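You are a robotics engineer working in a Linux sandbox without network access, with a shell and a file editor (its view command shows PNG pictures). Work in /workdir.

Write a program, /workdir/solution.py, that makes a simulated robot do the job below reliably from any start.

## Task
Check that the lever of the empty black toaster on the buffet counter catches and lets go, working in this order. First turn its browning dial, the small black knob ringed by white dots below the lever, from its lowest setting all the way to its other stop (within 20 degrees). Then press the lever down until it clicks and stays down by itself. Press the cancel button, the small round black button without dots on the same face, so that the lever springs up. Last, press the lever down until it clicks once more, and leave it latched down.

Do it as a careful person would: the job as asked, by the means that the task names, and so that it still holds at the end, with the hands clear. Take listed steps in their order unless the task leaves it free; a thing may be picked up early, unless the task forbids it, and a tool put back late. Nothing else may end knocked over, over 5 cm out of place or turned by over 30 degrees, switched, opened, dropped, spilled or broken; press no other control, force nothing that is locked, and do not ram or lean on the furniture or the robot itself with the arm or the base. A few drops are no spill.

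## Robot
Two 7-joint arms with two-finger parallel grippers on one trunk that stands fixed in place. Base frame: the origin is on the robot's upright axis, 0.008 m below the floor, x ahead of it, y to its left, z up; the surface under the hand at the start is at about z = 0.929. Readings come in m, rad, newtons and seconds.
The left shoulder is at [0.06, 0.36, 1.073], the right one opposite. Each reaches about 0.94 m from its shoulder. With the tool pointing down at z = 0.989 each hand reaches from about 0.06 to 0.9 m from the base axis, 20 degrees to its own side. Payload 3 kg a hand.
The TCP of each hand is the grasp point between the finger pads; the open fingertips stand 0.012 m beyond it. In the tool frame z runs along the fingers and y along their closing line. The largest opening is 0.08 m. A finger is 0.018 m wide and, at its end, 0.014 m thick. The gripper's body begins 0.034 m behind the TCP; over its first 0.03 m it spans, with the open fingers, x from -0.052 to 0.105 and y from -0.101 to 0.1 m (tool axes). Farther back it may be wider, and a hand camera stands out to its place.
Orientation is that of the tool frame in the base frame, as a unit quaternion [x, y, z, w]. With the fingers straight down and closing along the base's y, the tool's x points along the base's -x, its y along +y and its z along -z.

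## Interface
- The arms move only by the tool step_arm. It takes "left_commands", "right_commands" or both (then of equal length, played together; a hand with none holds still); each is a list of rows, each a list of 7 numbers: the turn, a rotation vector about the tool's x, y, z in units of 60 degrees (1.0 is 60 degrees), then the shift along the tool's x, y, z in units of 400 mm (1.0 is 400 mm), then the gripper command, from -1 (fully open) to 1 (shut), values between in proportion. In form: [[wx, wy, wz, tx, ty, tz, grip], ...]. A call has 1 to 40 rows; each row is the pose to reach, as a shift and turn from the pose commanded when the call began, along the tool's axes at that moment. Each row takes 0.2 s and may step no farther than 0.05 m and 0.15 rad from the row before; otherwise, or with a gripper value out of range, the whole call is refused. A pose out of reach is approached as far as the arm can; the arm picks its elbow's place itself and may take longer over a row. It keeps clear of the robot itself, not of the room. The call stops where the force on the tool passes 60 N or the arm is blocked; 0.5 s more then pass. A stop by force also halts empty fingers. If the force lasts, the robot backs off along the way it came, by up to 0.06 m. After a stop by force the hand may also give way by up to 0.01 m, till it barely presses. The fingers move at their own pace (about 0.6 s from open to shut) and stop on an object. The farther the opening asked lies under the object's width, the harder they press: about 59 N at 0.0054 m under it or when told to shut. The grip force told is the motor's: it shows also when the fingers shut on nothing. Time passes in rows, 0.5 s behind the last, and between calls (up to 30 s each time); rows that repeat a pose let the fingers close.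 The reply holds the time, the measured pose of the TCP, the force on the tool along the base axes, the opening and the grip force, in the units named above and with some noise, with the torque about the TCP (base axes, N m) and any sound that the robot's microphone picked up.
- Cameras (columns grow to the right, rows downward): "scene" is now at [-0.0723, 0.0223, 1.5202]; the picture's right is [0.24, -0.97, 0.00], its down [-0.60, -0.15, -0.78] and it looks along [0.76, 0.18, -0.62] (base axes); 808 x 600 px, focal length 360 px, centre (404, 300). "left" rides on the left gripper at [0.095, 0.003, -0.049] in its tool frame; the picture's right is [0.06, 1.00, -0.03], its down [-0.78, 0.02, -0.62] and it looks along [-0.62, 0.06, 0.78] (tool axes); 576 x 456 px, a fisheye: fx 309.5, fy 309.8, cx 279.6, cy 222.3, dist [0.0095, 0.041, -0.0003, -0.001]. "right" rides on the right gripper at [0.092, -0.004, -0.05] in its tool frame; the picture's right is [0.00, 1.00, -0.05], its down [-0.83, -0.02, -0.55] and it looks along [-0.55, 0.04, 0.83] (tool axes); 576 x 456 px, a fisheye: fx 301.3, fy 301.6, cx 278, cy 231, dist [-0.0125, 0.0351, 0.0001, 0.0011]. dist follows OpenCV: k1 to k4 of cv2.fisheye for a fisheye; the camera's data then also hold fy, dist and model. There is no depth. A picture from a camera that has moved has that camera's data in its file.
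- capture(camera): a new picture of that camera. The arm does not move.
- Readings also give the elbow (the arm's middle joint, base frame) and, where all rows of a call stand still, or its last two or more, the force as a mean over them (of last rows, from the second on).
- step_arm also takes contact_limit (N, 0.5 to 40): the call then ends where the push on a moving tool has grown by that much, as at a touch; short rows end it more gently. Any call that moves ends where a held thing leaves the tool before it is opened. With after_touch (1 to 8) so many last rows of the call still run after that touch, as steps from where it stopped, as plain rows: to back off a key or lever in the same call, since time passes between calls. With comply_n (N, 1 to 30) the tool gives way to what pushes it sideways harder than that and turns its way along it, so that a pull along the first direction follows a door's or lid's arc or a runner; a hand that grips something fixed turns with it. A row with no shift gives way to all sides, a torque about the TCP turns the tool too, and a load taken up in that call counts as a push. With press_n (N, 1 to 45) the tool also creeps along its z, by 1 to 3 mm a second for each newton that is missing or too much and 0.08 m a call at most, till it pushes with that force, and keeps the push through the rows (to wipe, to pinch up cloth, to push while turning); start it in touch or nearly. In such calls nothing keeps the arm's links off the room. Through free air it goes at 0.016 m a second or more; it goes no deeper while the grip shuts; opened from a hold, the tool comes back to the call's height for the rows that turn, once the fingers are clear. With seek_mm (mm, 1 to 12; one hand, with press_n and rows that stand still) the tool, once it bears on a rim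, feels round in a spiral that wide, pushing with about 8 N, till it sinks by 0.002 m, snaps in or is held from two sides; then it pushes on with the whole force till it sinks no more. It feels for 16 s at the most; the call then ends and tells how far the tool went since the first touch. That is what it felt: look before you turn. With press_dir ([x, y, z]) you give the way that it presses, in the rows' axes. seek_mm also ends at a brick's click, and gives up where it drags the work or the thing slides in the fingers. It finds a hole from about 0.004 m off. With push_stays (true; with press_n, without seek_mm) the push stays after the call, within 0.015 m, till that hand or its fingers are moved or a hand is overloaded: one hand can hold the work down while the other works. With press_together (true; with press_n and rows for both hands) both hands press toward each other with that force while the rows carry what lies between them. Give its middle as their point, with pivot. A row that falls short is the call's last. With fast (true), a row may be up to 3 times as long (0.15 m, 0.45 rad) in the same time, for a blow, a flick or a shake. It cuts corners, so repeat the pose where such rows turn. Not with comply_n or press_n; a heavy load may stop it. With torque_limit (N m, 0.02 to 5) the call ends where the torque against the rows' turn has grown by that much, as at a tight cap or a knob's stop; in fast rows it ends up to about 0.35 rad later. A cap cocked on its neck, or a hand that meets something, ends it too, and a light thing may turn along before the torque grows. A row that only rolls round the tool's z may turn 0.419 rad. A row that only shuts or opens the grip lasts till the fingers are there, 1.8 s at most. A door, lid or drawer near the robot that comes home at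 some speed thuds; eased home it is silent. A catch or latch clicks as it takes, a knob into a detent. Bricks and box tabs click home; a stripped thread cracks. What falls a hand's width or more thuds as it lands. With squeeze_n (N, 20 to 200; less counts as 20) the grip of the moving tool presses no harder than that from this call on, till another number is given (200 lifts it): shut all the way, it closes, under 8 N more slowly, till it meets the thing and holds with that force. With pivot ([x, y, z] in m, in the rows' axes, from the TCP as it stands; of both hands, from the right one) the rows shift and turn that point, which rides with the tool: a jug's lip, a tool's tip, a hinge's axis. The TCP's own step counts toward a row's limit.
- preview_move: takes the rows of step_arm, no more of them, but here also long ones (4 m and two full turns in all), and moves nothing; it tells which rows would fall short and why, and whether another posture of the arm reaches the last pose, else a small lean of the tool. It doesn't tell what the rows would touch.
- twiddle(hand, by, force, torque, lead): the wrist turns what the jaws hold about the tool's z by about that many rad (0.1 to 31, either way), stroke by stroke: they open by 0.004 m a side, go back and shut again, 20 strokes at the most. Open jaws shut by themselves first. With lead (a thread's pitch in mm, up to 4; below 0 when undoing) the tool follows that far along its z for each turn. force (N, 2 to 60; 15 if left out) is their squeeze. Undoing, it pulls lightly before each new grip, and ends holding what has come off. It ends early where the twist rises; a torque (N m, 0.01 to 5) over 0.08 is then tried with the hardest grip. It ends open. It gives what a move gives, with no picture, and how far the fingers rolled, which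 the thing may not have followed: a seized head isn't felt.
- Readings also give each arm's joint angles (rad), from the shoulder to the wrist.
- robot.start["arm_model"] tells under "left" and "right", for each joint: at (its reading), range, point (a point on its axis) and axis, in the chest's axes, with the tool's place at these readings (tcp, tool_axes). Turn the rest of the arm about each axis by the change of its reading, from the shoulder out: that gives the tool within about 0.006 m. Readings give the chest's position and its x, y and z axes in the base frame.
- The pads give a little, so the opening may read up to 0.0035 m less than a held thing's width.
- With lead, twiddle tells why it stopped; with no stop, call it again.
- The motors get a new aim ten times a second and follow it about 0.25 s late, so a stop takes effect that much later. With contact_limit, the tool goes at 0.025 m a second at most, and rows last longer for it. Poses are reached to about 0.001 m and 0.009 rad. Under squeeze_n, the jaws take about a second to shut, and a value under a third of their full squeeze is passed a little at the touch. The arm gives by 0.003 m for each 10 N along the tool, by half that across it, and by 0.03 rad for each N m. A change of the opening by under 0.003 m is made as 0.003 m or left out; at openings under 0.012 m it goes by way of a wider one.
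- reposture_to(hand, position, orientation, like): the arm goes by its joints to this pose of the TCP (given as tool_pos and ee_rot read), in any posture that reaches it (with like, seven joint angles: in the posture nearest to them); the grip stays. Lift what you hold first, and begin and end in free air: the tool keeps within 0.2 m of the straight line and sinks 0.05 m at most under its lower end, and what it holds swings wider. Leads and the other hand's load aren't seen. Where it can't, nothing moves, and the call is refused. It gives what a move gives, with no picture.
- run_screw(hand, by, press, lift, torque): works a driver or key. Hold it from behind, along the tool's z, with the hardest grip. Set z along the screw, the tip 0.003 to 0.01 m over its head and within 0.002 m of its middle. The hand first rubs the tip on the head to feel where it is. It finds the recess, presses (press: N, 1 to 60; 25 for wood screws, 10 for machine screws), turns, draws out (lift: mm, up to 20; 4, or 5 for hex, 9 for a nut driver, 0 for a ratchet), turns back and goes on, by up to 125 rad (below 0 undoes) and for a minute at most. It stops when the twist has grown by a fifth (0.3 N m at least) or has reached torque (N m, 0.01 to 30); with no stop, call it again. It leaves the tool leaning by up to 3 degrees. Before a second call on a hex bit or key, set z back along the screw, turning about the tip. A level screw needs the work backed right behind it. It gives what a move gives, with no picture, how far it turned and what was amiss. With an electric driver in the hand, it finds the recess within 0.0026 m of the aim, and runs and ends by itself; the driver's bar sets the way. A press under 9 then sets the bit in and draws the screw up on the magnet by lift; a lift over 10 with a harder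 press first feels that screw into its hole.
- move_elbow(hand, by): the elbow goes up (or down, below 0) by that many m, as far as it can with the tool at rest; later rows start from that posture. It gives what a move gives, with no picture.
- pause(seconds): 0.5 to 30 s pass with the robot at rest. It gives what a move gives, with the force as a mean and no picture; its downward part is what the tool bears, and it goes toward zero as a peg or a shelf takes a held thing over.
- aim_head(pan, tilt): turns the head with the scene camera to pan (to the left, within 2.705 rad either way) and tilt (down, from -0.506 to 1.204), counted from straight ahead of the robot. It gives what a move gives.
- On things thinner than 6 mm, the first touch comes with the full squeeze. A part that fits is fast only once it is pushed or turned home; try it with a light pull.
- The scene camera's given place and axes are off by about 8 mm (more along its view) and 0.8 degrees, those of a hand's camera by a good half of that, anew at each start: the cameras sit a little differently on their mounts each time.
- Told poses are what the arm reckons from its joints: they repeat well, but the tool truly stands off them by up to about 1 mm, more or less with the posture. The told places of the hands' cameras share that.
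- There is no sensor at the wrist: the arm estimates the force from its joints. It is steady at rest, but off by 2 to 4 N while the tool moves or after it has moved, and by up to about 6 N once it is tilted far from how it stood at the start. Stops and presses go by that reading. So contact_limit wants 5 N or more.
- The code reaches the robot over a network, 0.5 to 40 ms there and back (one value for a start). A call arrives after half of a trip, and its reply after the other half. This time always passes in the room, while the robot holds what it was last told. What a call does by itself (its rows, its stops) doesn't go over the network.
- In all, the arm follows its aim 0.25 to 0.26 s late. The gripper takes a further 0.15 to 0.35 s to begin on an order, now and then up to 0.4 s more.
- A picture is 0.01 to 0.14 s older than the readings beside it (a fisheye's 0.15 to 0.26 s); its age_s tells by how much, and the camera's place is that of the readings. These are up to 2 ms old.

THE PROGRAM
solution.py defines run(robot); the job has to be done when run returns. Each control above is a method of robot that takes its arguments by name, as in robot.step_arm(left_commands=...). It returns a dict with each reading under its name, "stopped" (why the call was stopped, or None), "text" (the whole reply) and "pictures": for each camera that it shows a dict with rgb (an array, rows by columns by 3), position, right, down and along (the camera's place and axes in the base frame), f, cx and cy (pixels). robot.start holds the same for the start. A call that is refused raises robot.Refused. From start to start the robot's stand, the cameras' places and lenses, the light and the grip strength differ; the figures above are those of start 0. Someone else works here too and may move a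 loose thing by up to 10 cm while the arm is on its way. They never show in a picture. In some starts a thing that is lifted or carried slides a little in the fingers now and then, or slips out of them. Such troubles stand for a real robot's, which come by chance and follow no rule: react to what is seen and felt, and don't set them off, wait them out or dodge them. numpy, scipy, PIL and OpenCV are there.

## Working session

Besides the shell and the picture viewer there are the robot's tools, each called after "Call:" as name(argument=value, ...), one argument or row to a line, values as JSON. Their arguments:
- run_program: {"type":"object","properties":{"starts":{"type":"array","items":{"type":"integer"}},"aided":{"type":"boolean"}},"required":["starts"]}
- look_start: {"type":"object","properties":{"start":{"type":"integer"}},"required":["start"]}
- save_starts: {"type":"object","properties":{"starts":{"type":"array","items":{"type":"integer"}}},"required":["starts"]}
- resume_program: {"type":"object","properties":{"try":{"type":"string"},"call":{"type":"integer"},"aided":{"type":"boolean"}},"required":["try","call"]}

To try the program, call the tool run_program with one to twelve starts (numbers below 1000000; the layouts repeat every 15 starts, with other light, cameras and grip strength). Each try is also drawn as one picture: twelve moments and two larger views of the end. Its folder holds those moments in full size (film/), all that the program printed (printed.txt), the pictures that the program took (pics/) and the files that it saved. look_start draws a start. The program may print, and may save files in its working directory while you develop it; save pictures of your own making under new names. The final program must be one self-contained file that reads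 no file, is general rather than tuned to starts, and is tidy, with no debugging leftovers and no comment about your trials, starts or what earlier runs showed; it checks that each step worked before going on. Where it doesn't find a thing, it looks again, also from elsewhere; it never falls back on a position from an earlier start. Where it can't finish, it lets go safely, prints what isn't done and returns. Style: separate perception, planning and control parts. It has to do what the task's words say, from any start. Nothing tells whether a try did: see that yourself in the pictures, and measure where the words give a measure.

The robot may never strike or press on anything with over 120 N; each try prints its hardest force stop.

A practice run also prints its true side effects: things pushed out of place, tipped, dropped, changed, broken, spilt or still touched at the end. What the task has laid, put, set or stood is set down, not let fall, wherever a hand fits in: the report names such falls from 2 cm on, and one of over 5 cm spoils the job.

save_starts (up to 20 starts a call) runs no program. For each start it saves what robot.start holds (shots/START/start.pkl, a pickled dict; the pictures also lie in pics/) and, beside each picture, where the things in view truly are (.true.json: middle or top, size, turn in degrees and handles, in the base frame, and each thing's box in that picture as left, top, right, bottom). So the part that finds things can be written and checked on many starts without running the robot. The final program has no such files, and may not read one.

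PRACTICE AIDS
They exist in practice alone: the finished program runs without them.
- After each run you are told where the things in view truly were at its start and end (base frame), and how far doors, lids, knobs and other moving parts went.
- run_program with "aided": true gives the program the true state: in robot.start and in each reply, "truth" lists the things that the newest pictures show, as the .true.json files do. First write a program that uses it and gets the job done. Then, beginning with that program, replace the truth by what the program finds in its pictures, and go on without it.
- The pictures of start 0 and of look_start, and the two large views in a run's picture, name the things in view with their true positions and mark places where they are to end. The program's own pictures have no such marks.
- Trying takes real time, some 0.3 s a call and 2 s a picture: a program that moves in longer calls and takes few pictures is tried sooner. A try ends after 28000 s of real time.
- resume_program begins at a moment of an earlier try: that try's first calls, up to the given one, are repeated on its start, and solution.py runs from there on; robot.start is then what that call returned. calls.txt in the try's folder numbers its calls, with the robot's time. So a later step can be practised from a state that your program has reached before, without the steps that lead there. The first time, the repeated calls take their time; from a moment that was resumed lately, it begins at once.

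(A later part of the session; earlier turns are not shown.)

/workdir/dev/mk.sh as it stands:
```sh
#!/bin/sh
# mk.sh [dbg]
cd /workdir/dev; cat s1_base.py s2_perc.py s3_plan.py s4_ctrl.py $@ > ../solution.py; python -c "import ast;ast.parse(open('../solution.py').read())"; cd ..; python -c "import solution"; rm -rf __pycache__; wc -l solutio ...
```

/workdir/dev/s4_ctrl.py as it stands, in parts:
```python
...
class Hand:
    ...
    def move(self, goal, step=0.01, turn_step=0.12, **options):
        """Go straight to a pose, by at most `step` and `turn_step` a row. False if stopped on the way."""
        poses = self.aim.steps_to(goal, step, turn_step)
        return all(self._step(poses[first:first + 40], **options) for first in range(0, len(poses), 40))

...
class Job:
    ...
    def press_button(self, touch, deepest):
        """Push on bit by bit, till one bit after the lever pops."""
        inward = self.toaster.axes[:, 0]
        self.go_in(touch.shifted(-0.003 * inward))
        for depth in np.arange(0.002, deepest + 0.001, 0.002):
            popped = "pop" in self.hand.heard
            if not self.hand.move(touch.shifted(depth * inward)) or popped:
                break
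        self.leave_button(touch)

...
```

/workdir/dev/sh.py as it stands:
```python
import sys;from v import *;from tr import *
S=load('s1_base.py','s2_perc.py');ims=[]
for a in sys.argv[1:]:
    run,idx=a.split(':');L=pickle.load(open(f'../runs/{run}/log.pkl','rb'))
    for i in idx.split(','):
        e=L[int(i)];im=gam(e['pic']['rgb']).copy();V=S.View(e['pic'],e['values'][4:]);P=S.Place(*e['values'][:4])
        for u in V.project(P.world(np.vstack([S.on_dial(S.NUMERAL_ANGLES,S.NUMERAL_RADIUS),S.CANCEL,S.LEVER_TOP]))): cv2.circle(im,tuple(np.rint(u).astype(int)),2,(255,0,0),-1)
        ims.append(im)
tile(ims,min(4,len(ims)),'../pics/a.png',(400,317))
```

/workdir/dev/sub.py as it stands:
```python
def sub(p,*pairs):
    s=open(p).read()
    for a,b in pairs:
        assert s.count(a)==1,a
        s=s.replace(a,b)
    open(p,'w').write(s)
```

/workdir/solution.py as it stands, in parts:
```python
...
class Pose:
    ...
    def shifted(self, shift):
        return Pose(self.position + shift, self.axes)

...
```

Call:
resume_program(
  try="039_start101",
  call=128,
  aided=true,
)

```text
start 101: the program ran to its end; ended at 207 s after 14 calls; force stops 0; side effects: toaster cancel is still touched; picture: runs/040_start101/film.png
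truly, at the start (base frame, m): toaster browning dial middle [0.657, -0.063, 0.963], turned to 0.0 degrees (shut 0.0, open 250.0); toaster lever middle [0.756, -0.008, 1.051], slid to -0.0 (shut 0.0, open 0.076); breakfast plate middle [0.72, -0.265, 1.247], turned -115.0 degrees; breakfast plate middle [0.72, -0.267, 1.241], turned -121.0 degrees; breakfast plate middle [0.72, -0.266, 1.234], turned -119.0 degrees; breakfast plate middle [0.72, -0.266, 1.228], turned -116.0 degrees; wrapped napkin bundle middle [0.685, -0.51, 1.395], turned -94.0 degrees; microwave door middle [0.555, -0.349, 1.078], turned to 0.0 degrees (shut 0.0, open 100.0); napkin dispenser middle [0.685, -0.51, 1.296], turned -94.0 degrees; dispenser napkin middle [0.684, -0.513, 1.305], its own corners [[0.636, -0.435, 1.305], [0.622, -0.573, 1.305], [0.729, -0.589, 1.306], [0.743, -0.452, 1.306]], 100% lying open; dispenser napkin middle [0.688, -0.514, 1.304], its own corners [[0.64, -0.436, 1.304], [0.626, -0.574, 1.304], [0.732, -0.59, 1.305], [0.747, -0.452, 1.304]], 100% lying open; wrapped napkin refill middle [0.685, -0.51, 1.269], turned -94.0 degrees; tea caddy middle [0.664, 0.209, 0.985], turned -57.0 degrees; wire tea rack middle [0.663, 0.209, 1.042], turned -57.0 degrees; tea sachet middle [0.612, 0.215, 0.94], turned -57.0 degrees; tea sachet middle [0.648, 0.159, 0.94], turned -58.0 degrees
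truly, at the end (base frame, m): toaster browning dial middle [0.636, -0.028, 0.963], turned to 250.0 degrees (shut 0.0, open 250.0); toaster lever middle [0.742, 0.014, 1.051], slid to -0.0 (shut 0.0, open 0.076); toaster cancel button middle [0.634, 0.032, 0.963], slid to 0.001 (shut 0.0, open 0.002); toaster middle [0.773, 0.017, 1.02], turned -84.0 degrees; tea sachet middle [0.648, 0.159, 0.94], turned -58.0 degrees; tea caddy middle [0.664, 0.209, 0.985], turned -57.0 degrees; wire tea rack middle [0.663, 0.209, 1.042], turned -57.0 degrees; tea sachet middle [0.612, 0.215, 0.94], turned -57.0 degrees; tea sachet middle [0.716, 0.203, 0.94], turned -58.0 degrees; stirrer drawer middle [0.598, 0.113, 0.762], slid to 0.0 (shut 0.0, open 0.38); tea sachet middle [0.681, 0.26, 0.94], turned -57.0 degrees; microwave door middle [0.555, -0.349, 1.078], turned to 0.0 degrees (shut 0.0, open 100.0); microwave turntable middle [0.734, -0.371, 0.973], turned to 0.0 degrees (shut 0.0, open 90.0); breakfast plate middle [0.72, -0.266, 1.228], turned -116.0 degrees; breakfast plate middle [0.72, -0.266, 1.234], turned -119.0 degrees; breakfast plate middle [0.72, -0.267, 1.241], turned -121.0 degrees
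truly, parts that move: toaster browning dial turns from 0 (shut) to 250 (open) degrees: 0 at the start, 0 to 250 on the way, 250 at the end; toaster lever slides from 0 (shut) to 76 (open) mm: -0 at the start, -0 to 75.4 on the way, -0 at the end; microwave door turns from 0 (shut) to 100 (open) degrees: 0 at the start, 0 to 0 on the way, 0 at the end; microwave time dial turns from 0 (shut) to 330 (open) degrees: 0 at the start, 0 to 0 on the way, 0 at the end; microwave turntable turns from 0 (shut) to 90 (open) degrees: 0 at the start, 0 to 0 on the way, 0 at the end; stirrer drawer slides from 0 (shut) to 380 (open) mm: 0 at the start, 0 to 0 on the way, 0 at the end; toaster cancel button slides from 0 (shut) to 2 (open) mm: 0 at the start, 0 to 1 on the way, 1 at the end
None 0.0799
[[  3.8   0.3   9.2]
 [  0.8 -10.    0. ]
 [  9.2   0.8  -3.8]] [635.8 -15.4 964.8]
[0. 0. 0.] F [0. 0. 0.] [None, 0.0754] 
[ 2.  -0.1 -0.4] F [0.1 0.6 0.1] [None, 0.0754] 
[ 2.8 -0.1  0.7] F [ 0.   1.  -0.1] [None, 0.0754] 
[ 3.6 -0.1  0.7] F [-1.1  1.  -0.4] [None, 0.0754] 
[ 4.9 -0.3  0. ] F [ 0.1  0.7 -0.1] [0.0, -0.0] pop
[ 5.9 -0.2 -0.1] F [-1.1  0.6  0.4] [0.001, -0.0] click
```

```bash
cd /workdir; ls runs/040_start101/pics | grep png | tr '\n' ' '; python - <<'EOF'
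import cv2,glob,numpy as np
f=sorted(glob.glob('runs/040_start101/pics/*right.png'))[-6:]
ims=[cv2.imread(x) for x in f]
def g(i): return (255*(i/255.)**.55).astype('uint8')
top=cv2.resize(g(ims[0]),(576,456))
cr=[cv2.resize(g(i[200:400,60:330]),None,fx=1.5,fy=1.5,interpolation=cv2.INTER_CUBIC) for i in ims]
a=np.vstack([np.hstack(cr[:3]),np.hstack(cr[3:])])
cv2.imwrite('dev/pics/a.png',np.vstack([np.pad(top,((0,0),(0,a.shape[1]-576),(0,0))),a]))
EOF
```

```text
155_right.png 157_scene.png 158_right.png 160_right.png 162_right.png 164_right.png 166_right.png 168_right.png 
```

View /workdir/dev/pics/a.png

```text
The path /workdir/dev/pics/a.png does not exist. Please provide a valid path.
```

```bash
cd /workdir; cat dev/sh.py | tail -3; mkdir -p dev/pics; python - <<'EOF'
import cv2,glob,numpy as np
f=sorted(glob.glob('runs/040_start101/pics/*right.png'))[-6:]
ims=[cv2.imread(x) for x in f]
def g(i): return (255*(i/255.)**.55).astype('uint8')
top=cv2.resize(g(ims[0]),(576,456))
cr=[cv2.resize(g(i[220:420,60:330]),None,fx=1.5,fy=1.5,interpolation=cv2.INTER_CUBIC) for i in ims]
a=np.vstack([np.hstack(cr[:3]),np.hstack(cr[3:])])
cv2.imwrite('dev/pics/a.png',np.vstack([np.pad(top,((0,0),(0,a.shape[1]-576),(0,0))),a]))
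EOF
```

```text
        for u in V.project(P.world(np.vstack([S.on_dial(S.NUMERAL_ANGLES,S.NUMERAL_RADIUS),S.CANCEL,S.LEVER_TOP]))): cv2.circle(im,tuple(np.rint(u).astype(int)),2,(255,0,0),-1)
        ims.append(im)
tile(ims,min(4,len(ims)),'../pics/a.png',(400,317))
```

View /workdir/dev/pics/a.png

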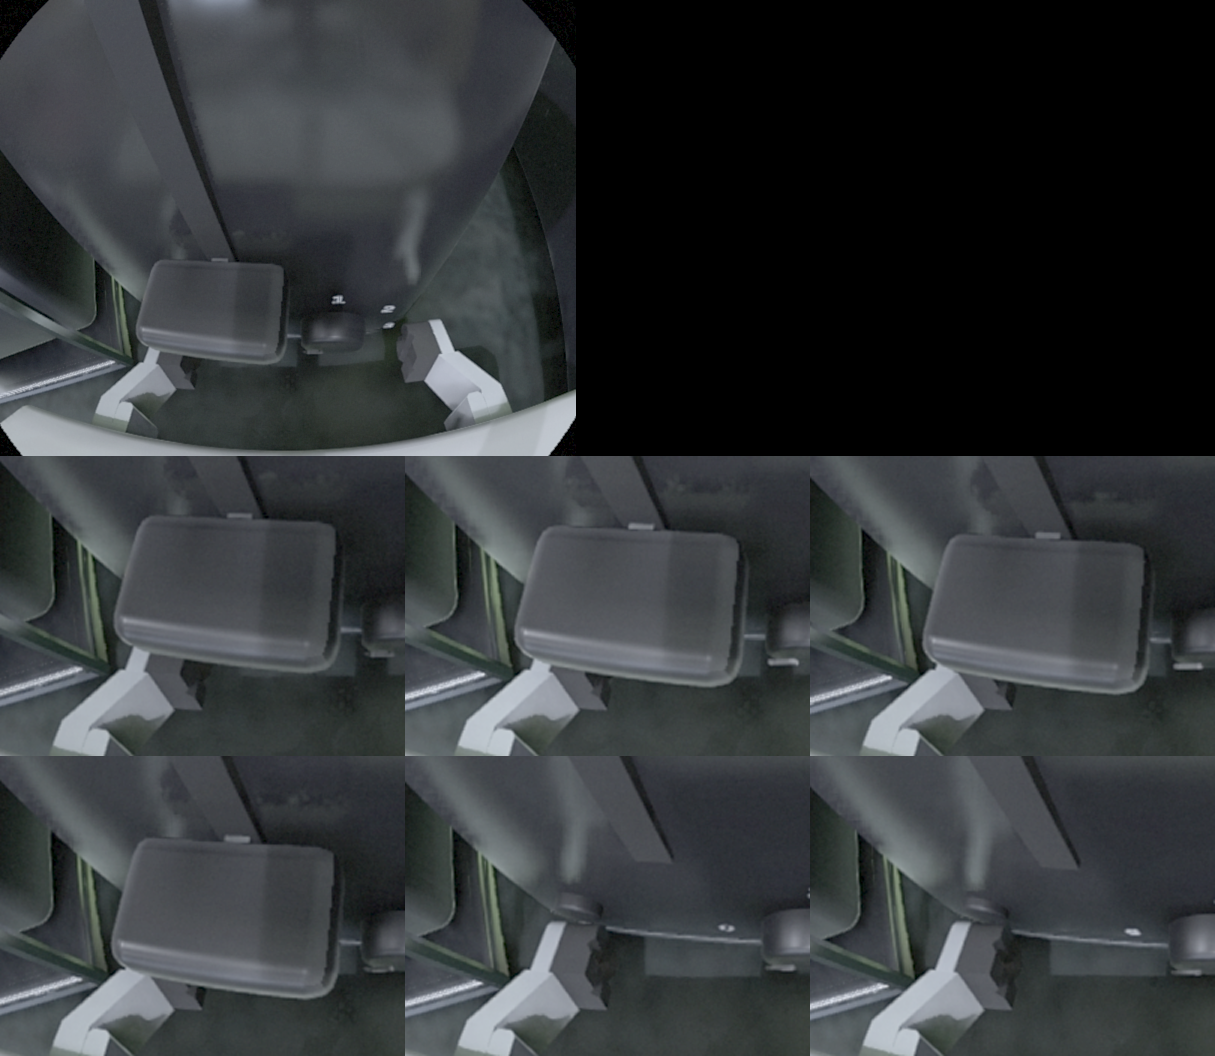

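```bash
cd /workdir; cat > dev/e1.py <<'EOF'

def run(robot):
    T = {t['name']: t for t in robot.capture(camera='right')['truth']}
    print([T.get(k, {}).get('now') for k in ('toaster cancel button', 'toaster lever')], robot.start.get('heard'))
EOF
dev/mk.sh e1.py; python - <<'EOF'
import cv2,numpy as np
ims=[cv2.imread(f'runs/039_start105/pics/{n}_left.png') for n in (179,185,205,208,211,261)]
cr=[cv2.resize((255*(i/255.)**.6).astype('uint8'),(460,364)) for i in ims]
cv2.imwrite('dev/pics/a.png',np.vstack([np.hstack(cr[:3]),np.hstack(cr[3:])]))
EOF
sed -n 143,184p runs/039_start105/calls.txt | awk '{printf "%s:%s:%s  ",$1,$2,substr($4,1,4)}'
```

```text
1271 solution.py
143:254.5:capt  144:256.0:repo  145:257.3:step  146:259.0:step  147:259.7:step  148:260.5:step  149:261.6:step  150:263.2:repo  151:266.0:step  152:267.0:paus  153:267.0:capt  154:268.3:repo  155:269.3:paus  156:269.4:capt  157:271.5:repo  158:272.6:paus  159:272.6:capt  160:275.0:repo  161:276.8:repo  162:278.6:step  163:280.6:step  164:281.3:step  165:282.8:step  166:284.3:step  167:285.9:step  168:287.4:step  169:288.1:step  170:289.3:step  171:290.6:step  172:292.0:repo  173:293.6:repo  174:295.3:repo  175:297.2:repo  176:298.2:paus  177:298.2:capt  178:299.8:repo  179:300.8:paus  180:300.8:capt  181:302.3:repo  182:303.3:paus  183:303.3:capt  184:305.4:repo  
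```

Call:
resume_program(
  try="039_start101",
  call=130,
  aided=true,
)

```text
start 101: the program ran to its end; ended at 204 s after 1 calls; force stops 0; side effects: toaster cancel is still touched; picture: runs/041_start101/film.png
truly, at the start (base frame, m): toaster browning dial middle [0.657, -0.063, 0.963], turned to 0.0 degrees (shut 0.0, open 250.0); toaster lever middle [0.756, -0.008, 1.051], slid to -0.0 (shut 0.0, open 0.076); breakfast plate middle [0.72, -0.265, 1.247], turned -115.0 degrees; breakfast plate middle [0.72, -0.267, 1.241], turned -121.0 degrees; breakfast plate middle [0.72, -0.266, 1.234], turned -119.0 degrees; breakfast plate middle [0.72, -0.266, 1.228], turned -116.0 degrees; wrapped napkin bundle middle [0.685, -0.51, 1.395], turned -94.0 degrees; microwave door middle [0.555, -0.349, 1.078], turned to 0.0 degrees (shut 0.0, open 100.0); napkin dispenser middle [0.685, -0.51, 1.296], turned -94.0 degrees; dispenser napkin middle [0.684, -0.513, 1.305], its own corners [[0.636, -0.435, 1.305], [0.622, -0.573, 1.305], [0.729, -0.589, 1.306], [0.743, -0.452, 1.306]], 100% lying open; dispenser napkin middle [0.688, -0.514, 1.304], its own corners [[0.64, -0.436, 1.304], [0.626, -0.574, 1.304], [0.732, -0.59, 1.305], [0.747, -0.452, 1.304]], 100% lying open; wrapped napkin refill middle [0.685, -0.51, 1.269], turned -94.0 degrees; tea caddy middle [0.664, 0.209, 0.985], turned -57.0 degrees; wire tea rack middle [0.663, 0.209, 1.042], turned -57.0 degrees; tea sachet middle [0.612, 0.215, 0.94], turned -57.0 degrees; tea sachet middle [0.648, 0.159, 0.94], turned -58.0 degrees
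truly, at the end (base frame, m): toaster browning dial middle [0.638, -0.027, 0.963], turned to 250.0 degrees (shut 0.0, open 250.0); toaster lever middle [0.744, 0.014, 1.051], slid to -0.0 (shut 0.0, open 0.076); toaster cancel button middle [0.635, 0.033, 0.963], slid to 0.0 (shut 0.0, open 0.002); toaster middle [0.774, 0.017, 1.02], turned -84.0 degrees; tea sachet middle [0.648, 0.159, 0.94], turned -58.0 degrees; tea caddy middle [0.664, 0.209, 0.985], turned -57.0 degrees; wire tea rack middle [0.663, 0.209, 1.042], turned -57.0 degrees; tea sachet middle [0.716, 0.203, 0.94], turned -58.0 degrees; stirrer drawer middle [0.598, 0.113, 0.762], slid to 0.0 (shut 0.0, open 0.38); tea sachet middle [0.681, 0.26, 0.94], turned -57.0 degrees; microwave door middle [0.555, -0.349, 1.078], turned to 0.0 degrees (shut 0.0, open 100.0); microwave turntable middle [0.734, -0.371, 0.973], turned to 0.0 degrees (shut 0.0, open 90.0); breakfast plate middle [0.72, -0.266, 1.228], turned -116.0 degrees; breakfast plate middle [0.72, -0.266, 1.234], turned -119.0 degrees; breakfast plate middle [0.72, -0.267, 1.241], turned -121.0 degrees; breakfast plate middle [0.72, -0.265, 1.247], turned -115.0 degrees
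truly, parts that move: toaster browning dial turns from 0 (shut) to 250 (open) degrees: 0 at the start, 0 to 250 on the way, 250 at the end; toaster lever slides from 0 (shut) to 76 (open) mm: -0 at the start, -0 to 75.4 on the way, -0 at the end; microwave door turns from 0 (shut) to 100 (open) degrees: 0 at the start, 0 to 0 on the way, 0 at the end; toaster cancel button slides from 0 (shut) to 2 (open) mm: -0 at the start, -0 to -0 on the way, 0 at the end; stirrer drawer slides from 0 (shut) to 380 (open) mm: 0 at the start, 0 to 0 on the way, 0 at the end; microwave turntable turns from 0 (shut) to 90 (open) degrees: 0 at the start, 0 to 0 on the way, 0 at the end
[0.0, -0.0] None
```

View /workdir/dev/pics/a.png

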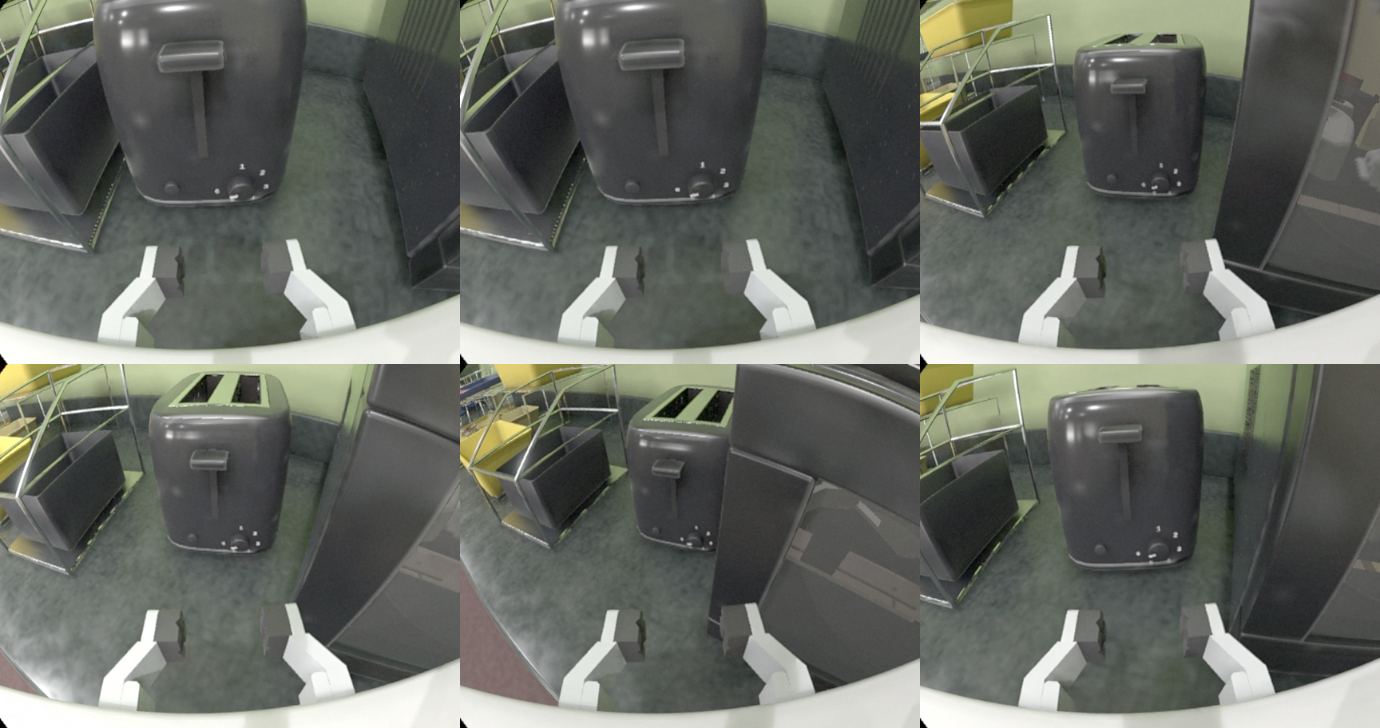

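```bash
cd /workdir; python - <<'EOF'
import glob,re,numpy as np
for f in sorted(glob.glob('runs/02[4-9]*/o.txt')+glob.glob('runs/038*/o.txt')):
    L=open(f).read().split('\n')
    for i,l in enumerate(L):
        if 'pop' in l and 'step' in l:
            j=i
            while 'contact_limit' not in L[j]: j-=1
            v=lambda l,k:np.array([float(x) for x in re.findall(r'\[([^\]]*)\]',l)[k].split()])
            o=[]
            for m in L[j+1:]:
                if 'step' not in m: break
                o.append('%.1f/%.0f%s'%(np.linalg.norm(v(m,0)-v(L[j],0))-3,-(v(m,1)-v(L[j],1))[0],m.rsplit(']',1)[1].strip().replace('click','C').replace('pop','P').replace(', ','')))
            print(f[5:-6].replace('_start',':'),' '.join(o),end=' | ')
EOF
```

```text
024:15 0.9/2P 1.7/6C | 024:18 0.9/1PC 1.6/3 | 024:20 1.5/2CP 2.5/7 | 024:25 0.7/4CP 2.0/4 | 024:29 1.0/2CP 1.9/4 | 024:8 1.3/2 1.9/6 2.7/9 3.7/12P 4.5/14C | 025:30 1.8/2CP 2.1/5 | 025:31 1.1/2CP 1.9/4 | 025:32 1.0/1CP 1.7/3 | 025:34 2.3/2PC 3.3/5 | 025:35 2.4/1PC 3.5/2 | 025:36 1.8/1PC 2.4/4 | 025:37 0.6/4PC 2.1/6 | 025:39 0.8/1 1.7/3PC 2.7/4 | 025:40 1.1/-1 2.2/0PC 3.0/3 | 025:41 1.0/2PC 2.3/4 | 025:42 1.1/2PC 1.7/5 | 025:43 1.9/2PC 3.1/3 | 027:33 1.4/2P 2.6/2C | 027:38 0.8/3PC 2.3/4 | 027:44 1.0/1 2.1/3PC 3.3/5 | 027:45 1.8/4 2.7/6PC 4.1/8 | 027:50 1.4/0 3.3/3PC 5.4/2 | 027:55 0.5/2CP 1.3/4 | 027:58 1.7/2 2.7/3PC 3.9/6 | 027:59 2.2/1PC 2.6/1 | 027:60 0.6/0CP 2.7/2 | 027:70 1.5/2PC 1.9/5 | 027:73 2.0/2PC 3.3/4 | 029:33 2.1/1PC 2.8/3 | 029:44 0.6/3CP 1.3/6 | 029:50 1.8/1PC 2.5/2 | 029:58 1.1/2 2.2/4PC 2.9/10 | 029:65 1.1/2PC 1.2/7 | 029:85 -0.2/3PC 1.2/5 | 038:35 1.2/1 3.5/2PC 3.6/5 | 038:65 1.6/2CP 2.2/4 | 038:80 2.4/-0PC 3.1/3 | 038:85 0.6/1P 1.3/4C | 038:88 0.7/3 1.9/6PC 4.1/7 | 038:95 1.4/2PC 2.4/5 | 
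```

```bash
cd /workdir/dev; python - <<'EOF'
from sub import sub
sub('s4_ctrl.py',('''        """Push on bit by bit, till one bit after the lever pops."""
''','''        """Push on slowly, bit by bit, till the lever pops; then press the button home."""
'''),('''            popped = "pop" in self.hand.heard
            if not self.hand.move(touch.shifted(depth * inward)) or popped:
                break
''','''            if not self.hand.move(touch.shifted(depth * inward), step=0.0012):
                break
            if "pop" in self.hand.heard:
                for further in (0.002, 0.004):
                    self.hand.move(touch.shifted((depth + further) * inward), step=0.0012)
                break
'''))
EOF
./mk.sh; cp ../solution.py final_v2.py
```

```text
1270 solution.py
```

Call:
run_program(
  starts=[101,112,113,114,115,116],
)

```text
start 101: the program ran to its end; ended at 240 s after 153 calls; force stops 0; side effects: none; picture: runs/042_start101/film.png
truly, at the start (base frame, m): toaster browning dial middle [0.657, -0.063, 0.963], turned to 0.0 degrees (shut 0.0, open 250.0); toaster lever middle [0.756, -0.008, 1.051], slid to -0.0 (shut 0.0, open 0.076); breakfast plate middle [0.72, -0.265, 1.247], turned -115.0 degrees; breakfast plate middle [0.72, -0.267, 1.241], turned -121.0 degrees; breakfast plate middle [0.72, -0.266, 1.234], turned -119.0 degrees; breakfast plate middle [0.72, -0.266, 1.228], turned -116.0 degrees; wrapped napkin bundle middle [0.685, -0.51, 1.395], turned -94.0 degrees; microwave door middle [0.555, -0.349, 1.078], turned to 0.0 degrees (shut 0.0, open 100.0); napkin dispenser middle [0.685, -0.51, 1.296], turned -94.0 degrees; dispenser napkin middle [0.684, -0.513, 1.305], its own corners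 [[0.636, -0.435, 1.305], [0.622, -0.573, 1.305], [0.729, -0.589, 1.306], [0.743, -0.452, 1.306]], 100% lying open; dispenser napkin middle [0.688, -0.514, 1.304], its own corners [[0.64, -0.436, 1.304], [0.626, -0.574, 1.304], [0.732, -0.59, 1.305], [0.747, -0.452, 1.304]], 100% lying open; wrapped napkin refill middle [0.685, -0.51, 1.269], turned -94.0 degrees; tea caddy middle [0.664, 0.209, 0.985], turned -57.0 degrees; wire tea rack middle [0.663, 0.209, 1.042], turned -57.0 degrees; tea sachet middle [0.612, 0.215, 0.94], turned -57.0 degrees; tea sachet middle [0.648, 0.159, 0.94], turned -58.0 degrees
truly, at the end (base frame, m): toaster browning dial middle [0.636, -0.028, 0.963], turned to 250.0 degrees (shut 0.0, open 250.0); toaster lever middle [0.742, 0.013, 0.976], slid to 0.0754 (shut 0.0, open 0.076); toaster cancel button middle [0.634, 0.033, 0.963], slid to -0.0 (shut 0.0, open 0.002); tea sachet middle [0.648, 0.159, 0.94], turned -58.0 degrees; microwave door middle [0.555, -0.349, 1.078], turned to 0.0 degrees (shut 0.0, open 100.0); tea sachet middle [0.612, 0.215, 0.94], turned -57.0 degrees; tea caddy middle [0.664, 0.209, 0.985], turned -57.0 degrees; wire tea rack middle [0.663, 0.209, 1.042], turned -57.0 degrees; toaster middle [0.773, 0.017, 1.02], turned -84.0 degrees; stirrer drawer middle [0.598, 0.113, 0.762], slid to 0.0 (shut 0.0, open 0.38); tea sachet middle [0.716, 0.203, 0.94], turned -58.0 degrees; breakfast plate middle [0.72, -0.266, 1.228], turned -116.0 degrees; breakfast plate middle [0.72, -0.266, 1.234], turned -119.0 degrees; breakfast plate middle [0.72, -0.267, 1.241], turned -121.0 degrees; breakfast plate middle [0.72, -0.265, 1.247], turned -115.0 degrees; tea sachet middle [0.681, 0.26, 0.94], turned -57.0 degrees
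truly, parts that move: toaster browning dial turns from 0 (shut) to 250 (open) degrees: 0 at the start, 0 to 250 on the way, 250 at the end; toaster lever slides from 0 (shut) to 76 (open) mm: -0 at the start, -0 to 75.4 on the way, 75.4 at the end; microwave door turns from 0 (shut) to 100 (open) degrees: 0 at the start, 0 to 0 on the way, 0 at the end; microwave time dial turns from 0 (shut) to 330 (open) degrees: 0 at the start, 0 to 0 on the way, 0 at the end; microwave turntable turns from 0 (shut) to 90 (open) degrees: 0 at the start, 0 to 0 on the way, 0 at the end; toaster cancel button slides from 0 (shut) to 2 (open) mm: -0 at the start, -0 to 1.8 on the way, -0 at the end; stirrer drawer slides from 0 (shut) to 380 (open) mm: 0 at the start, 0 to 0 on the way, 0 at the end
Done: the dial is at its stop, and the lever latched, let go and latched again.

start 112: the program ran to its end; ended at 220 s after 129 calls; force stops 0; side effects: none; picture: runs/042_start112/film.png
truly, at the start (base frame, m): toaster browning dial middle [0.644, -0.022, 0.955], turned to 0.0 degrees (shut 0.0, open 250.0); toaster lever middle [0.753, 0.012, 1.043], slid to -0.0 (shut 0.0, open 0.076); breakfast plate middle [0.704, -0.255, 1.24], turned -92.0 degrees; breakfast plate middle [0.704, -0.256, 1.233], turned -99.0 degrees; breakfast plate middle [0.704, -0.256, 1.227], turned -97.0 degrees; breakfast plate middle [0.704, -0.256, 1.22], turned -94.0 degrees; microwave door middle [0.558, -0.342, 1.07], turned to 0.0 degrees (shut 0.0, open 100.0); napkin dispenser middle [0.69, -0.502, 1.297], turned -94.0 degrees; dispenser napkin middle [0.69, -0.505, 1.307], its own corners [[0.641, -0.427, 1.307], [0.629, -0.566, 1.307], [0.735, -0.58, 1.308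], [0.748, -0.442, 1.309]], 100% lying open; wrapped napkin refill middle [0.69, -0.502, 1.267], turned -94.0 degrees; dispenser napkin middle [0.694, -0.505, 1.306], its own corners [[0.645, -0.427, 1.306], [0.632, -0.566, 1.306], [0.739, -0.581, 1.308], [0.752, -0.442, 1.306]], 100% lying open; wrapped napkin bundle middle [0.69, -0.502, 1.404], turned -94.0 degrees; microwave turntable middle [0.738, -0.362, 0.965], turned to 0.0 degrees (shut 0.0, open 90.0); tea caddy middle [0.689, 0.257, 0.976], turned -96.0 degrees; wire tea rack middle [0.689, 0.257, 1.031], turned -96.0 degrees; tea sachet middle [0.652, 0.294, 0.932], turned -96.0 degrees
truly, at the end (base frame, m): toaster browning dial middle [0.645, -0.021, 0.955], turned to 250.0 degrees (shut 0.0, open 250.0); toaster lever middle [0.753, 0.011, 0.968], slid to 0.0754 (shut 0.0, open 0.076); toaster cancel button middle [0.647, 0.039, 0.955], slid to -0.0 (shut 0.0, open 0.002); microwave door middle [0.558, -0.342, 1.07], turned to 0.0 degrees (shut 0.0, open 100.0); tea sachet middle [0.646, 0.228, 0.932], turned -97.0 degrees; toaster middle [0.784, 0.012, 1.012], turned -88.0 degrees; stirrer drawer middle [0.595, 0.121, 0.754], slid to 0.0 (shut 0.0, open 0.38); tea caddy middle [0.689, 0.257, 0.976], turned -96.0 degrees; wire tea rack middle [0.689, 0.257, 1.031], turned -96.0 degrees; breakfast plate middle [0.704, -0.256, 1.22], turned -94.0 degrees; breakfast plate middle [0.704, -0.256, 1.227], turned -97.0 degrees; breakfast plate middle [0.704, -0.256, 1.233], turned -99.0 degrees; breakfast plate middle [0.704, -0.255, 1.24], turned -92.0 degrees; tea sachet middle [0.652, 0.294, 0.932], turned -96.0 degrees; tea sachet middle [0.726, 0.219, 0.932], turned -97.0 degrees
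truly, parts that move: toaster browning dial turns from 0 (shut) to 250 (open) degrees: 0 at the start, 0 to 250 on the way, 250 at the end; toaster lever slides from 0 (shut) to 76 (open) mm: -0 at the start, -0 to 75.4 on the way, 75.4 at the end; microwave door turns from 0 (shut) to 100 (open) degrees: 0 at the start, 0 to 0 on the way, 0 at the end; microwave turntable turns from 0 (shut) to 90 (open) degrees: 0 at the start, 0 to 0 on the way, 0 at the end; microwave time dial turns from 0 (shut) to 330 (open) degrees: 0 at the start, 0 to 0 on the way, 0 at the end; toaster cancel button slides from 0 (shut) to 2 (open) mm: -0 at the start, -0 to 2 on the way, -0 at the end; stirrer drawer slides from 0 (shut) to 380 (open) mm: 0 at the start, 0 to 0 on the way, 0 at the end
Done: the dial is at its stop, and the lever latched, let go and latched again.

start 113: the program ran to its end; ended at 243 s after 146 calls; force stops 0; side effects: none; picture: runs/042_start113/film.png
truly, at the start (base frame, m): toaster browning dial middle [0.654, -0.066, 0.963], turned to 0.0 degrees (shut 0.0, open 250.0); toaster lever middle [0.751, -0.007, 1.051], slid to -0.0 (shut 0.0, open 0.076); toaster cancel button middle [0.641, -0.007, 0.963], slid to -0.0 (shut 0.0, open 0.002); microwave door middle [0.588, -0.356, 1.078], turned to 0.0 degrees (shut 0.0, open 100.0); breakfast plate middle [0.797, -0.278, 1.247], turned -56.0 degrees; breakfast plate middle [0.798, -0.279, 1.241], turned -62.0 degrees; breakfast plate middle [0.797, -0.279, 1.234], turned -60.0 degrees; breakfast plate middle [0.797, -0.279, 1.228], turned -56.0 degrees; napkin dispenser middle [0.726, -0.511, 1.299], turned -92.0 degrees; wrapped napkin refill middle [0.726, -0.511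, 1.271], turned -92.0 degrees; dispenser napkin middle [0.725, -0.514, 1.309], its own corners [[0.673, -0.438, 1.309], [0.666, -0.577, 1.309], [0.774, -0.588, 1.31], [0.781, -0.449, 1.31]], 100% lying open; dispenser napkin middle [0.729, -0.514, 1.308], its own corners [[0.677, -0.438, 1.308], [0.67, -0.577, 1.308], [0.778, -0.588, 1.309], [0.785, -0.449, 1.308]], 100% lying open; wrapped napkin bundle middle [0.726, -0.511, 1.399], turned -92.0 degrees; tea caddy middle [0.683, 0.214, 0.987], turned -86.0 degrees; microwave turntable middle [0.768, -0.369, 0.973], turned to 0.0 degrees (shut 0.0, open 90.0); tea sachet middle [0.644, 0.177, 0.94], turned -87.0 degrees
truly, at the end (base frame, m): toaster browning dial middle [0.609, -0.026, 0.963], turned to 249.9 degrees (shut 0.0, open 250.0); toaster lever middle [0.715, 0.015, 0.976], slid to 0.0754 (shut 0.0, open 0.076); toaster cancel button middle [0.606, 0.034, 0.963], slid to -0.0 (shut 0.0, open 0.002); tea sachet middle [0.644, 0.177, 0.94], turned -87.0 degrees; toaster middle [0.745, 0.018, 1.02], turned -84.0 degrees; tea sachet middle [0.641, 0.244, 0.94], turned -86.0 degrees; tea caddy middle [0.683, 0.214, 0.987], turned -86.0 degrees; wire tea rack middle [0.683, 0.214, 1.04], turned -86.0 degrees; stirrer drawer middle [0.608, 0.107, 0.762], slid to 0.0 (shut 0.0, open 0.38); microwave door middle [0.588, -0.356, 1.078], turned to 0.0 degrees (shut 0.0, open 100.0); tea sachet middle [0.726, 0.183, 0.94], turned -87.0 degrees
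truly, parts that move: toaster browning dial turns from 0 (shut) to 250 (open) degrees: 0 at the start, 0 to 250 on the way, 249.9 at the end; toaster lever slides from 0 (shut) to 76 (open) mm: -0 at the start, -0 to 75.6 on the way, 75.4 at the end; toaster cancel button slides from 0 (shut) to 2 (open) mm: -0 at the start, -0 to 2 on the way, -0 at the end; microwave door turns from 0 (shut) to 100 (open) degrees: 0 at the start, 0 to 0 on the way, 0 at the end; microwave turntable turns from 0 (shut) to 90 (open) degrees: 0 at the start, 0 to 0 on the way, 0 at the end; microwave time dial turns from 0 (shut) to 330 (open) degrees: 0 at the start, 0 to 0 on the way, 0 at the end; stirrer drawer slides from 0 (shut) to 380 (open) mm: 0 at the start, 0 to 0 on the way, 0 at the end
Done: the dial is at its stop, and the lever latched, let go and latched again.

start 114: the program ran to its end; ended at 245 s after 150 calls; force stops 0; side effects: none; picture: runs/042_start114/film.png
truly, at the start (base frame, m): toaster browning dial middle [0.632, 0.075, 0.967], turned to 0.0 degrees (shut 0.0, open 250.0); toaster lever middle [0.745, 0.065, 1.055], slid to -0.0 (shut 0.0, open 0.076); toaster cancel button middle [0.656, 0.13, 0.967], slid to -0.0 (shut 0.0, open 0.002); breakfast plate middle [0.806, -0.218, 1.252], turned -50.0 degrees; breakfast plate middle [0.807, -0.218, 1.245], turned -56.0 degrees; breakfast plate middle [0.806, -0.218, 1.239], turned -54.0 degrees; breakfast plate middle [0.806, -0.218, 1.232], turned -51.0 degrees; microwave door middle [0.615, -0.319, 1.082], turned to 0.0 degrees (shut 0.0, open 100.0); butter bin middle [0.752, 0.577, 1.189], turned 5.0 degrees; tea caddy middle [0.688, 0.283, 0.989], turned -98.0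 degrees; wire bin rack middle [0.689, 0.571, 1.029], turned -85.0 degrees; wire tea rack middle [0.687, 0.283, 1.039], turned -98.0 degrees; jam portion middle [0.539, 0.479, 0.957], turned 5.0 degrees; tea sachet middle [0.653, 0.322, 0.943], turned -98.0 degrees; jam portion middle [0.594, 0.485, 0.956], turned 7.0 degrees; jam bin middle [0.56, 0.559, 1.005], turned 5.0 degrees
truly, at the end (base frame, m): toaster browning dial middle [0.616, 0.05, 0.967], turned to 250.0 degrees (shut 0.0, open 250.0); toaster lever middle [0.73, 0.052, 0.98], slid to 0.0754 (shut 0.0, open 0.076); toaster cancel button middle [0.635, 0.107, 0.967], slid to -0.0 (shut 0.0, open 0.002); tea sachet middle [0.644, 0.254, 0.943], turned -99.0 degrees; tea caddy middle [0.688, 0.283, 0.989], turned -98.0 degrees; tea sachet middle [0.653, 0.322, 0.943], turned -98.0 degrees; wire tea rack middle [0.687, 0.283, 1.039], turned -98.0 degrees; stirrer drawer middle [0.579, 0.144, 0.766], slid to 0.0 (shut 0.0, open 0.38); tea sachet middle [0.722, 0.244, 0.943], turned -98.0 degrees; toaster middle [0.76, 0.045, 1.024], turned -104.0 degrees; jam portion middle [0.539, 0.479, 0.957], turned 5.0 degrees; tea sachet middle [0.732, 0.312, 0.943], turned -97.0 degrees; jam portion middle [0.594, 0.485, 0.956], turned 7.0 degrees
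truly, parts that move: toaster browning dial turns from 0 (shut) to 250 (open) degrees: 0 at the start, 0 to 250 on the way, 250 at the end; toaster lever slides from 0 (shut) to 76 (open) mm: -0 at the start, -0 to 75.4 on the way, 75.4 at the end; toaster cancel button slides from 0 (shut) to 2 (open) mm: -0 at the start, -0 to 2 on the way, -0 at the end; microwave door turns from 0 (shut) to 100 (open) degrees: 0 at the start, 0 to 0 on the way, 0 at the end; microwave time dial turns from 0 (shut) to 330 (open) degrees: 0 at the start, 0 to 0 on the way, 0 at the end; stirrer drawer slides from 0 (shut) to 380 (open) mm: 0 at the start, 0 to 0 on the way, 0 at the end; microwave turntable turns from 0 (shut) to 90 (open) degrees: 0 at the start, 0 to 0 on the way, 0 at the end
Done: the dial is at its stop, and the lever latched, let go and latched again.

start 115: the program ran to its end; ended at 321 s after 190 calls; force stops 0; side effects: none; picture: runs/042_start115/film.png
truly, at the start (base frame, m): toaster browning dial middle [0.676, -0.016, 0.967], turned to 0.0 degrees (shut 0.0, open 250.0); toaster lever middle [0.752, 0.069, 1.055], slid to -0.0 (shut 0.0, open 0.076); microwave door middle [0.612, -0.295, 1.082], turned to 0.0 degrees (shut 0.0, open 100.0); breakfast plate middle [0.752, -0.191, 1.252], turned -74.0 degrees; breakfast plate middle [0.753, -0.192, 1.245], turned -80.0 degrees; breakfast plate middle [0.753, -0.192, 1.238], turned -78.0 degrees; breakfast plate middle [0.753, -0.192, 1.232], turned -75.0 degrees; tea caddy middle [0.679, 0.278, 0.988], turned -49.0 degrees; wire tea rack middle [0.679, 0.278, 1.041], turned -49.0 degrees; tea sachet middle [0.626, 0.276, 0.943], turned -50.0 degrees; butter bin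 middle [0.757, 0.6, 1.195], turned 5.0 degrees; tea sachet middle [0.67, 0.225, 0.943], turned -50.0 degrees; tea sachet middle [0.69, 0.331, 0.943], turned -49.0 degrees; dispenser napkin middle [0.767, -0.436, 1.318], its own corners [[0.706, -0.367, 1.318], [0.715, -0.505, 1.319], [0.823, -0.504, 1.319], [0.814, -0.365, 1.32]], 100% lying open; napkin dispenser middle [0.767, -0.433, 1.308], turned -85.0 degrees; dispenser napkin middle [0.771, -0.435, 1.317], its own corners [[0.71, -0.366, 1.317], [0.719, -0.505, 1.317], [0.827, -0.503, 1.319], [0.818, -0.365, 1.317]], 100% lying open
truly, at the end (base frame, m): toaster browning dial middle [0.661, -0.013, 0.967], turned to 250.0 degrees (shut 0.0, open 250.0); toaster lever middle [0.729, 0.078, 0.98], slid to 0.0754 (shut 0.0, open 0.076); toaster cancel button middle [0.627, 0.037, 0.967], slid to -0.0 (shut 0.0, open 0.002); microwave door middle [0.612, -0.295, 1.082], turned to 0.0 degrees (shut 0.0, open 100.0); breakfast plate middle [0.753, -0.192, 1.232], turned -75.0 degrees; breakfast plate middle [0.753, -0.192, 1.238], turned -78.0 degrees; breakfast plate middle [0.753, -0.192, 1.245], turned -80.0 degrees; breakfast plate middle [0.752, -0.191, 1.252], turned -74.0 degrees; microwave turntable middle [0.793, -0.287, 0.977], turned to 0.0 degrees (shut 0.0, open 90.0); toaster middle [0.754, 0.097, 1.024], turned -53.0 degrees; microwave time dial middle [0.609, -0.546, 1.088], turned to 0.0 degrees (shut 0.0, open 330.0); microwave stop button middle [0.616, -0.523, 0.979], slid to -0.0 (shut 0.0, open 0.002)
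truly, parts that move: toaster browning dial turns from 0 (shut) to 250 (open) degrees: 0 at the start, 0 to 250 on the way, 250 at the end; toaster lever slides from 0 (shut) to 76 (open) mm: -0 at the start, -0 to 75.8 on the way, 75.4 at the end; microwave door turns from 0 (shut) to 100 (open) degrees: 0 at the start, 0 to 0 on the way, 0 at the end; microwave time dial turns from 0 (shut) to 330 (open) degrees: 0 at the start, 0 to 0 on the way, 0 at the end; toaster cancel button slides from 0 (shut) to 2 (open) mm: -0 at the start, -0 to 2 on the way, -0 at the end; microwave turntable turns from 0 (shut) to 90 (open) degrees: 0 at the start, 0 to 0 on the way, 0 at the end; stirrer drawer slides from 0 (shut) to 380 (open) mm: 0 at the start, 0 to 0 on the way, 0 at the end; microwave stop button slides from 0 (shut) to 2 (open) mm: -0 at the start, -0 to -0 on the way, -0 at the end
Done: the dial is at its stop, and the lever latched, let go and latched again.

start 116: the program ran to its end; ended at 228 s after 147 calls; force stops 0; side effects: none; picture: runs/042_start116/film.png
truly, at the start (base frame, m): toaster browning dial middle [0.657, -0.063, 0.963], turned to 0.0 degrees (shut 0.0, open 250.0); toaster lever middle [0.756, -0.008, 1.051], slid to -0.0 (shut 0.0, open 0.076); breakfast plate middle [0.72, -0.265, 1.247], turned -115.0 degrees; breakfast plate middle [0.72, -0.267, 1.241], turned -121.0 degrees; breakfast plate middle [0.72, -0.266, 1.234], turned -119.0 degrees; breakfast plate middle [0.72, -0.266, 1.228], turned -116.0 degrees; microwave door middle [0.555, -0.349, 1.078], turned to 0.0 degrees (shut 0.0, open 100.0); tea caddy middle [0.664, 0.209, 0.985], turned -57.0 degrees; dispenser napkin middle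 [0.684, -0.513, 1.305], its own corners [[0.636, -0.435, 1.305], [0.622, -0.573, 1.305], [0.729, -0.589, 1.306], [0.743, -0.452, 1.306]], 100% lying open; napkin dispenser middle [0.685, -0.51, 1.296], turned -94.0 degrees; wire tea rack middle [0.663, 0.209, 1.042], turned -57.0 degrees; wrapped napkin refill middle [0.685, -0.51, 1.269], turned -94.0 degrees; dispenser napkin middle [0.688, -0.514, 1.304], its own corners [[0.64, -0.436, 1.304], [0.626, -0.574, 1.304], [0.732, -0.59, 1.305], [0.747, -0.452, 1.304]], 100% lying open; wrapped napkin bundle middle [0.685, -0.51, 1.395], turned -94.0 degrees; tea sachet middle [0.612, 0.215, 0.94], turned -57.0 degrees; tea sachet middle [0.648, 0.159, 0.94], turned -58.0 degrees
truly, at the end (base frame, m): toaster browning dial middle [0.618, -0.032, 0.963], turned to 250.0 degrees (shut 0.0, open 250.0); toaster lever middle [0.723, 0.009, 0.976], slid to 0.0754 (shut 0.0, open 0.076); toaster cancel button middle [0.615, 0.028, 0.963], slid to -0.0 (shut 0.0, open 0.002); microwave door middle [0.555, -0.349, 1.078], turned to 0.0 degrees (shut 0.0, open 100.0); tea sachet middle [0.648, 0.159, 0.94], turned -58.0 degrees; toaster middle [0.754, 0.012, 1.02], turned -84.0 degrees; tea sachet middle [0.612, 0.215, 0.94], turned -57.0 degrees; tea caddy middle [0.664, 0.209, 0.985], turned -57.0 degrees; breakfast plate middle [0.72, -0.266, 1.228], turned -116.0 degrees; wire tea rack middle [0.663, 0.209, 1.042], turned -57.0 degrees; breakfast plate middle [0.72, -0.266, 1.234], turned -119.0 degrees; breakfast plate middle [0.72, -0.267, 1.241], turned -121.0 degrees; breakfast plate middle [0.72, -0.265, 1.247], turned -115.0 degrees; tea sachet middle [0.716, 0.203, 0.94], turned -58.0 degrees; stirrer drawer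 middle [0.598, 0.113, 0.762], slid to 0.0 (shut 0.0, open 0.38)
truly, parts that move: toaster browning dial turns from 0 (shut) to 250 (open) degrees: 0 at the start, 0 to 250 on the way, 250 at the end; toaster lever slides from 0 (shut) to 76 (open) mm: -0 at the start, -0 to 75.4 on the way, 75.4 at the end; microwave door turns from 0 (shut) to 100 (open) degrees: 0 at the start, 0 to 0 on the way, 0 at the end; microwave time dial turns from 0 (shut) to 330 (open) degrees: 0 at the start, 0 to 0 on the way, 0 at the end; toaster cancel button slides from 0 (shut) to 2 (open) mm: -0 at the start, -0 to 2 on the way, -0 at the end; microwave turntable turns from 0 (shut) to 90 (open) degrees: 0 at the start, 0 to 0 on the way, 0 at the end; stirrer drawer slides from 0 (shut) to 380 (open) mm: 0 at the start, 0 to 0 on the way, 0 at the end
Done: the dial is at its stop, and the lever latched, let go and latched again.
```

```bash
cd /workdir; cmp solution.py dev/final_v2.py && echo same
```

```text
same
```

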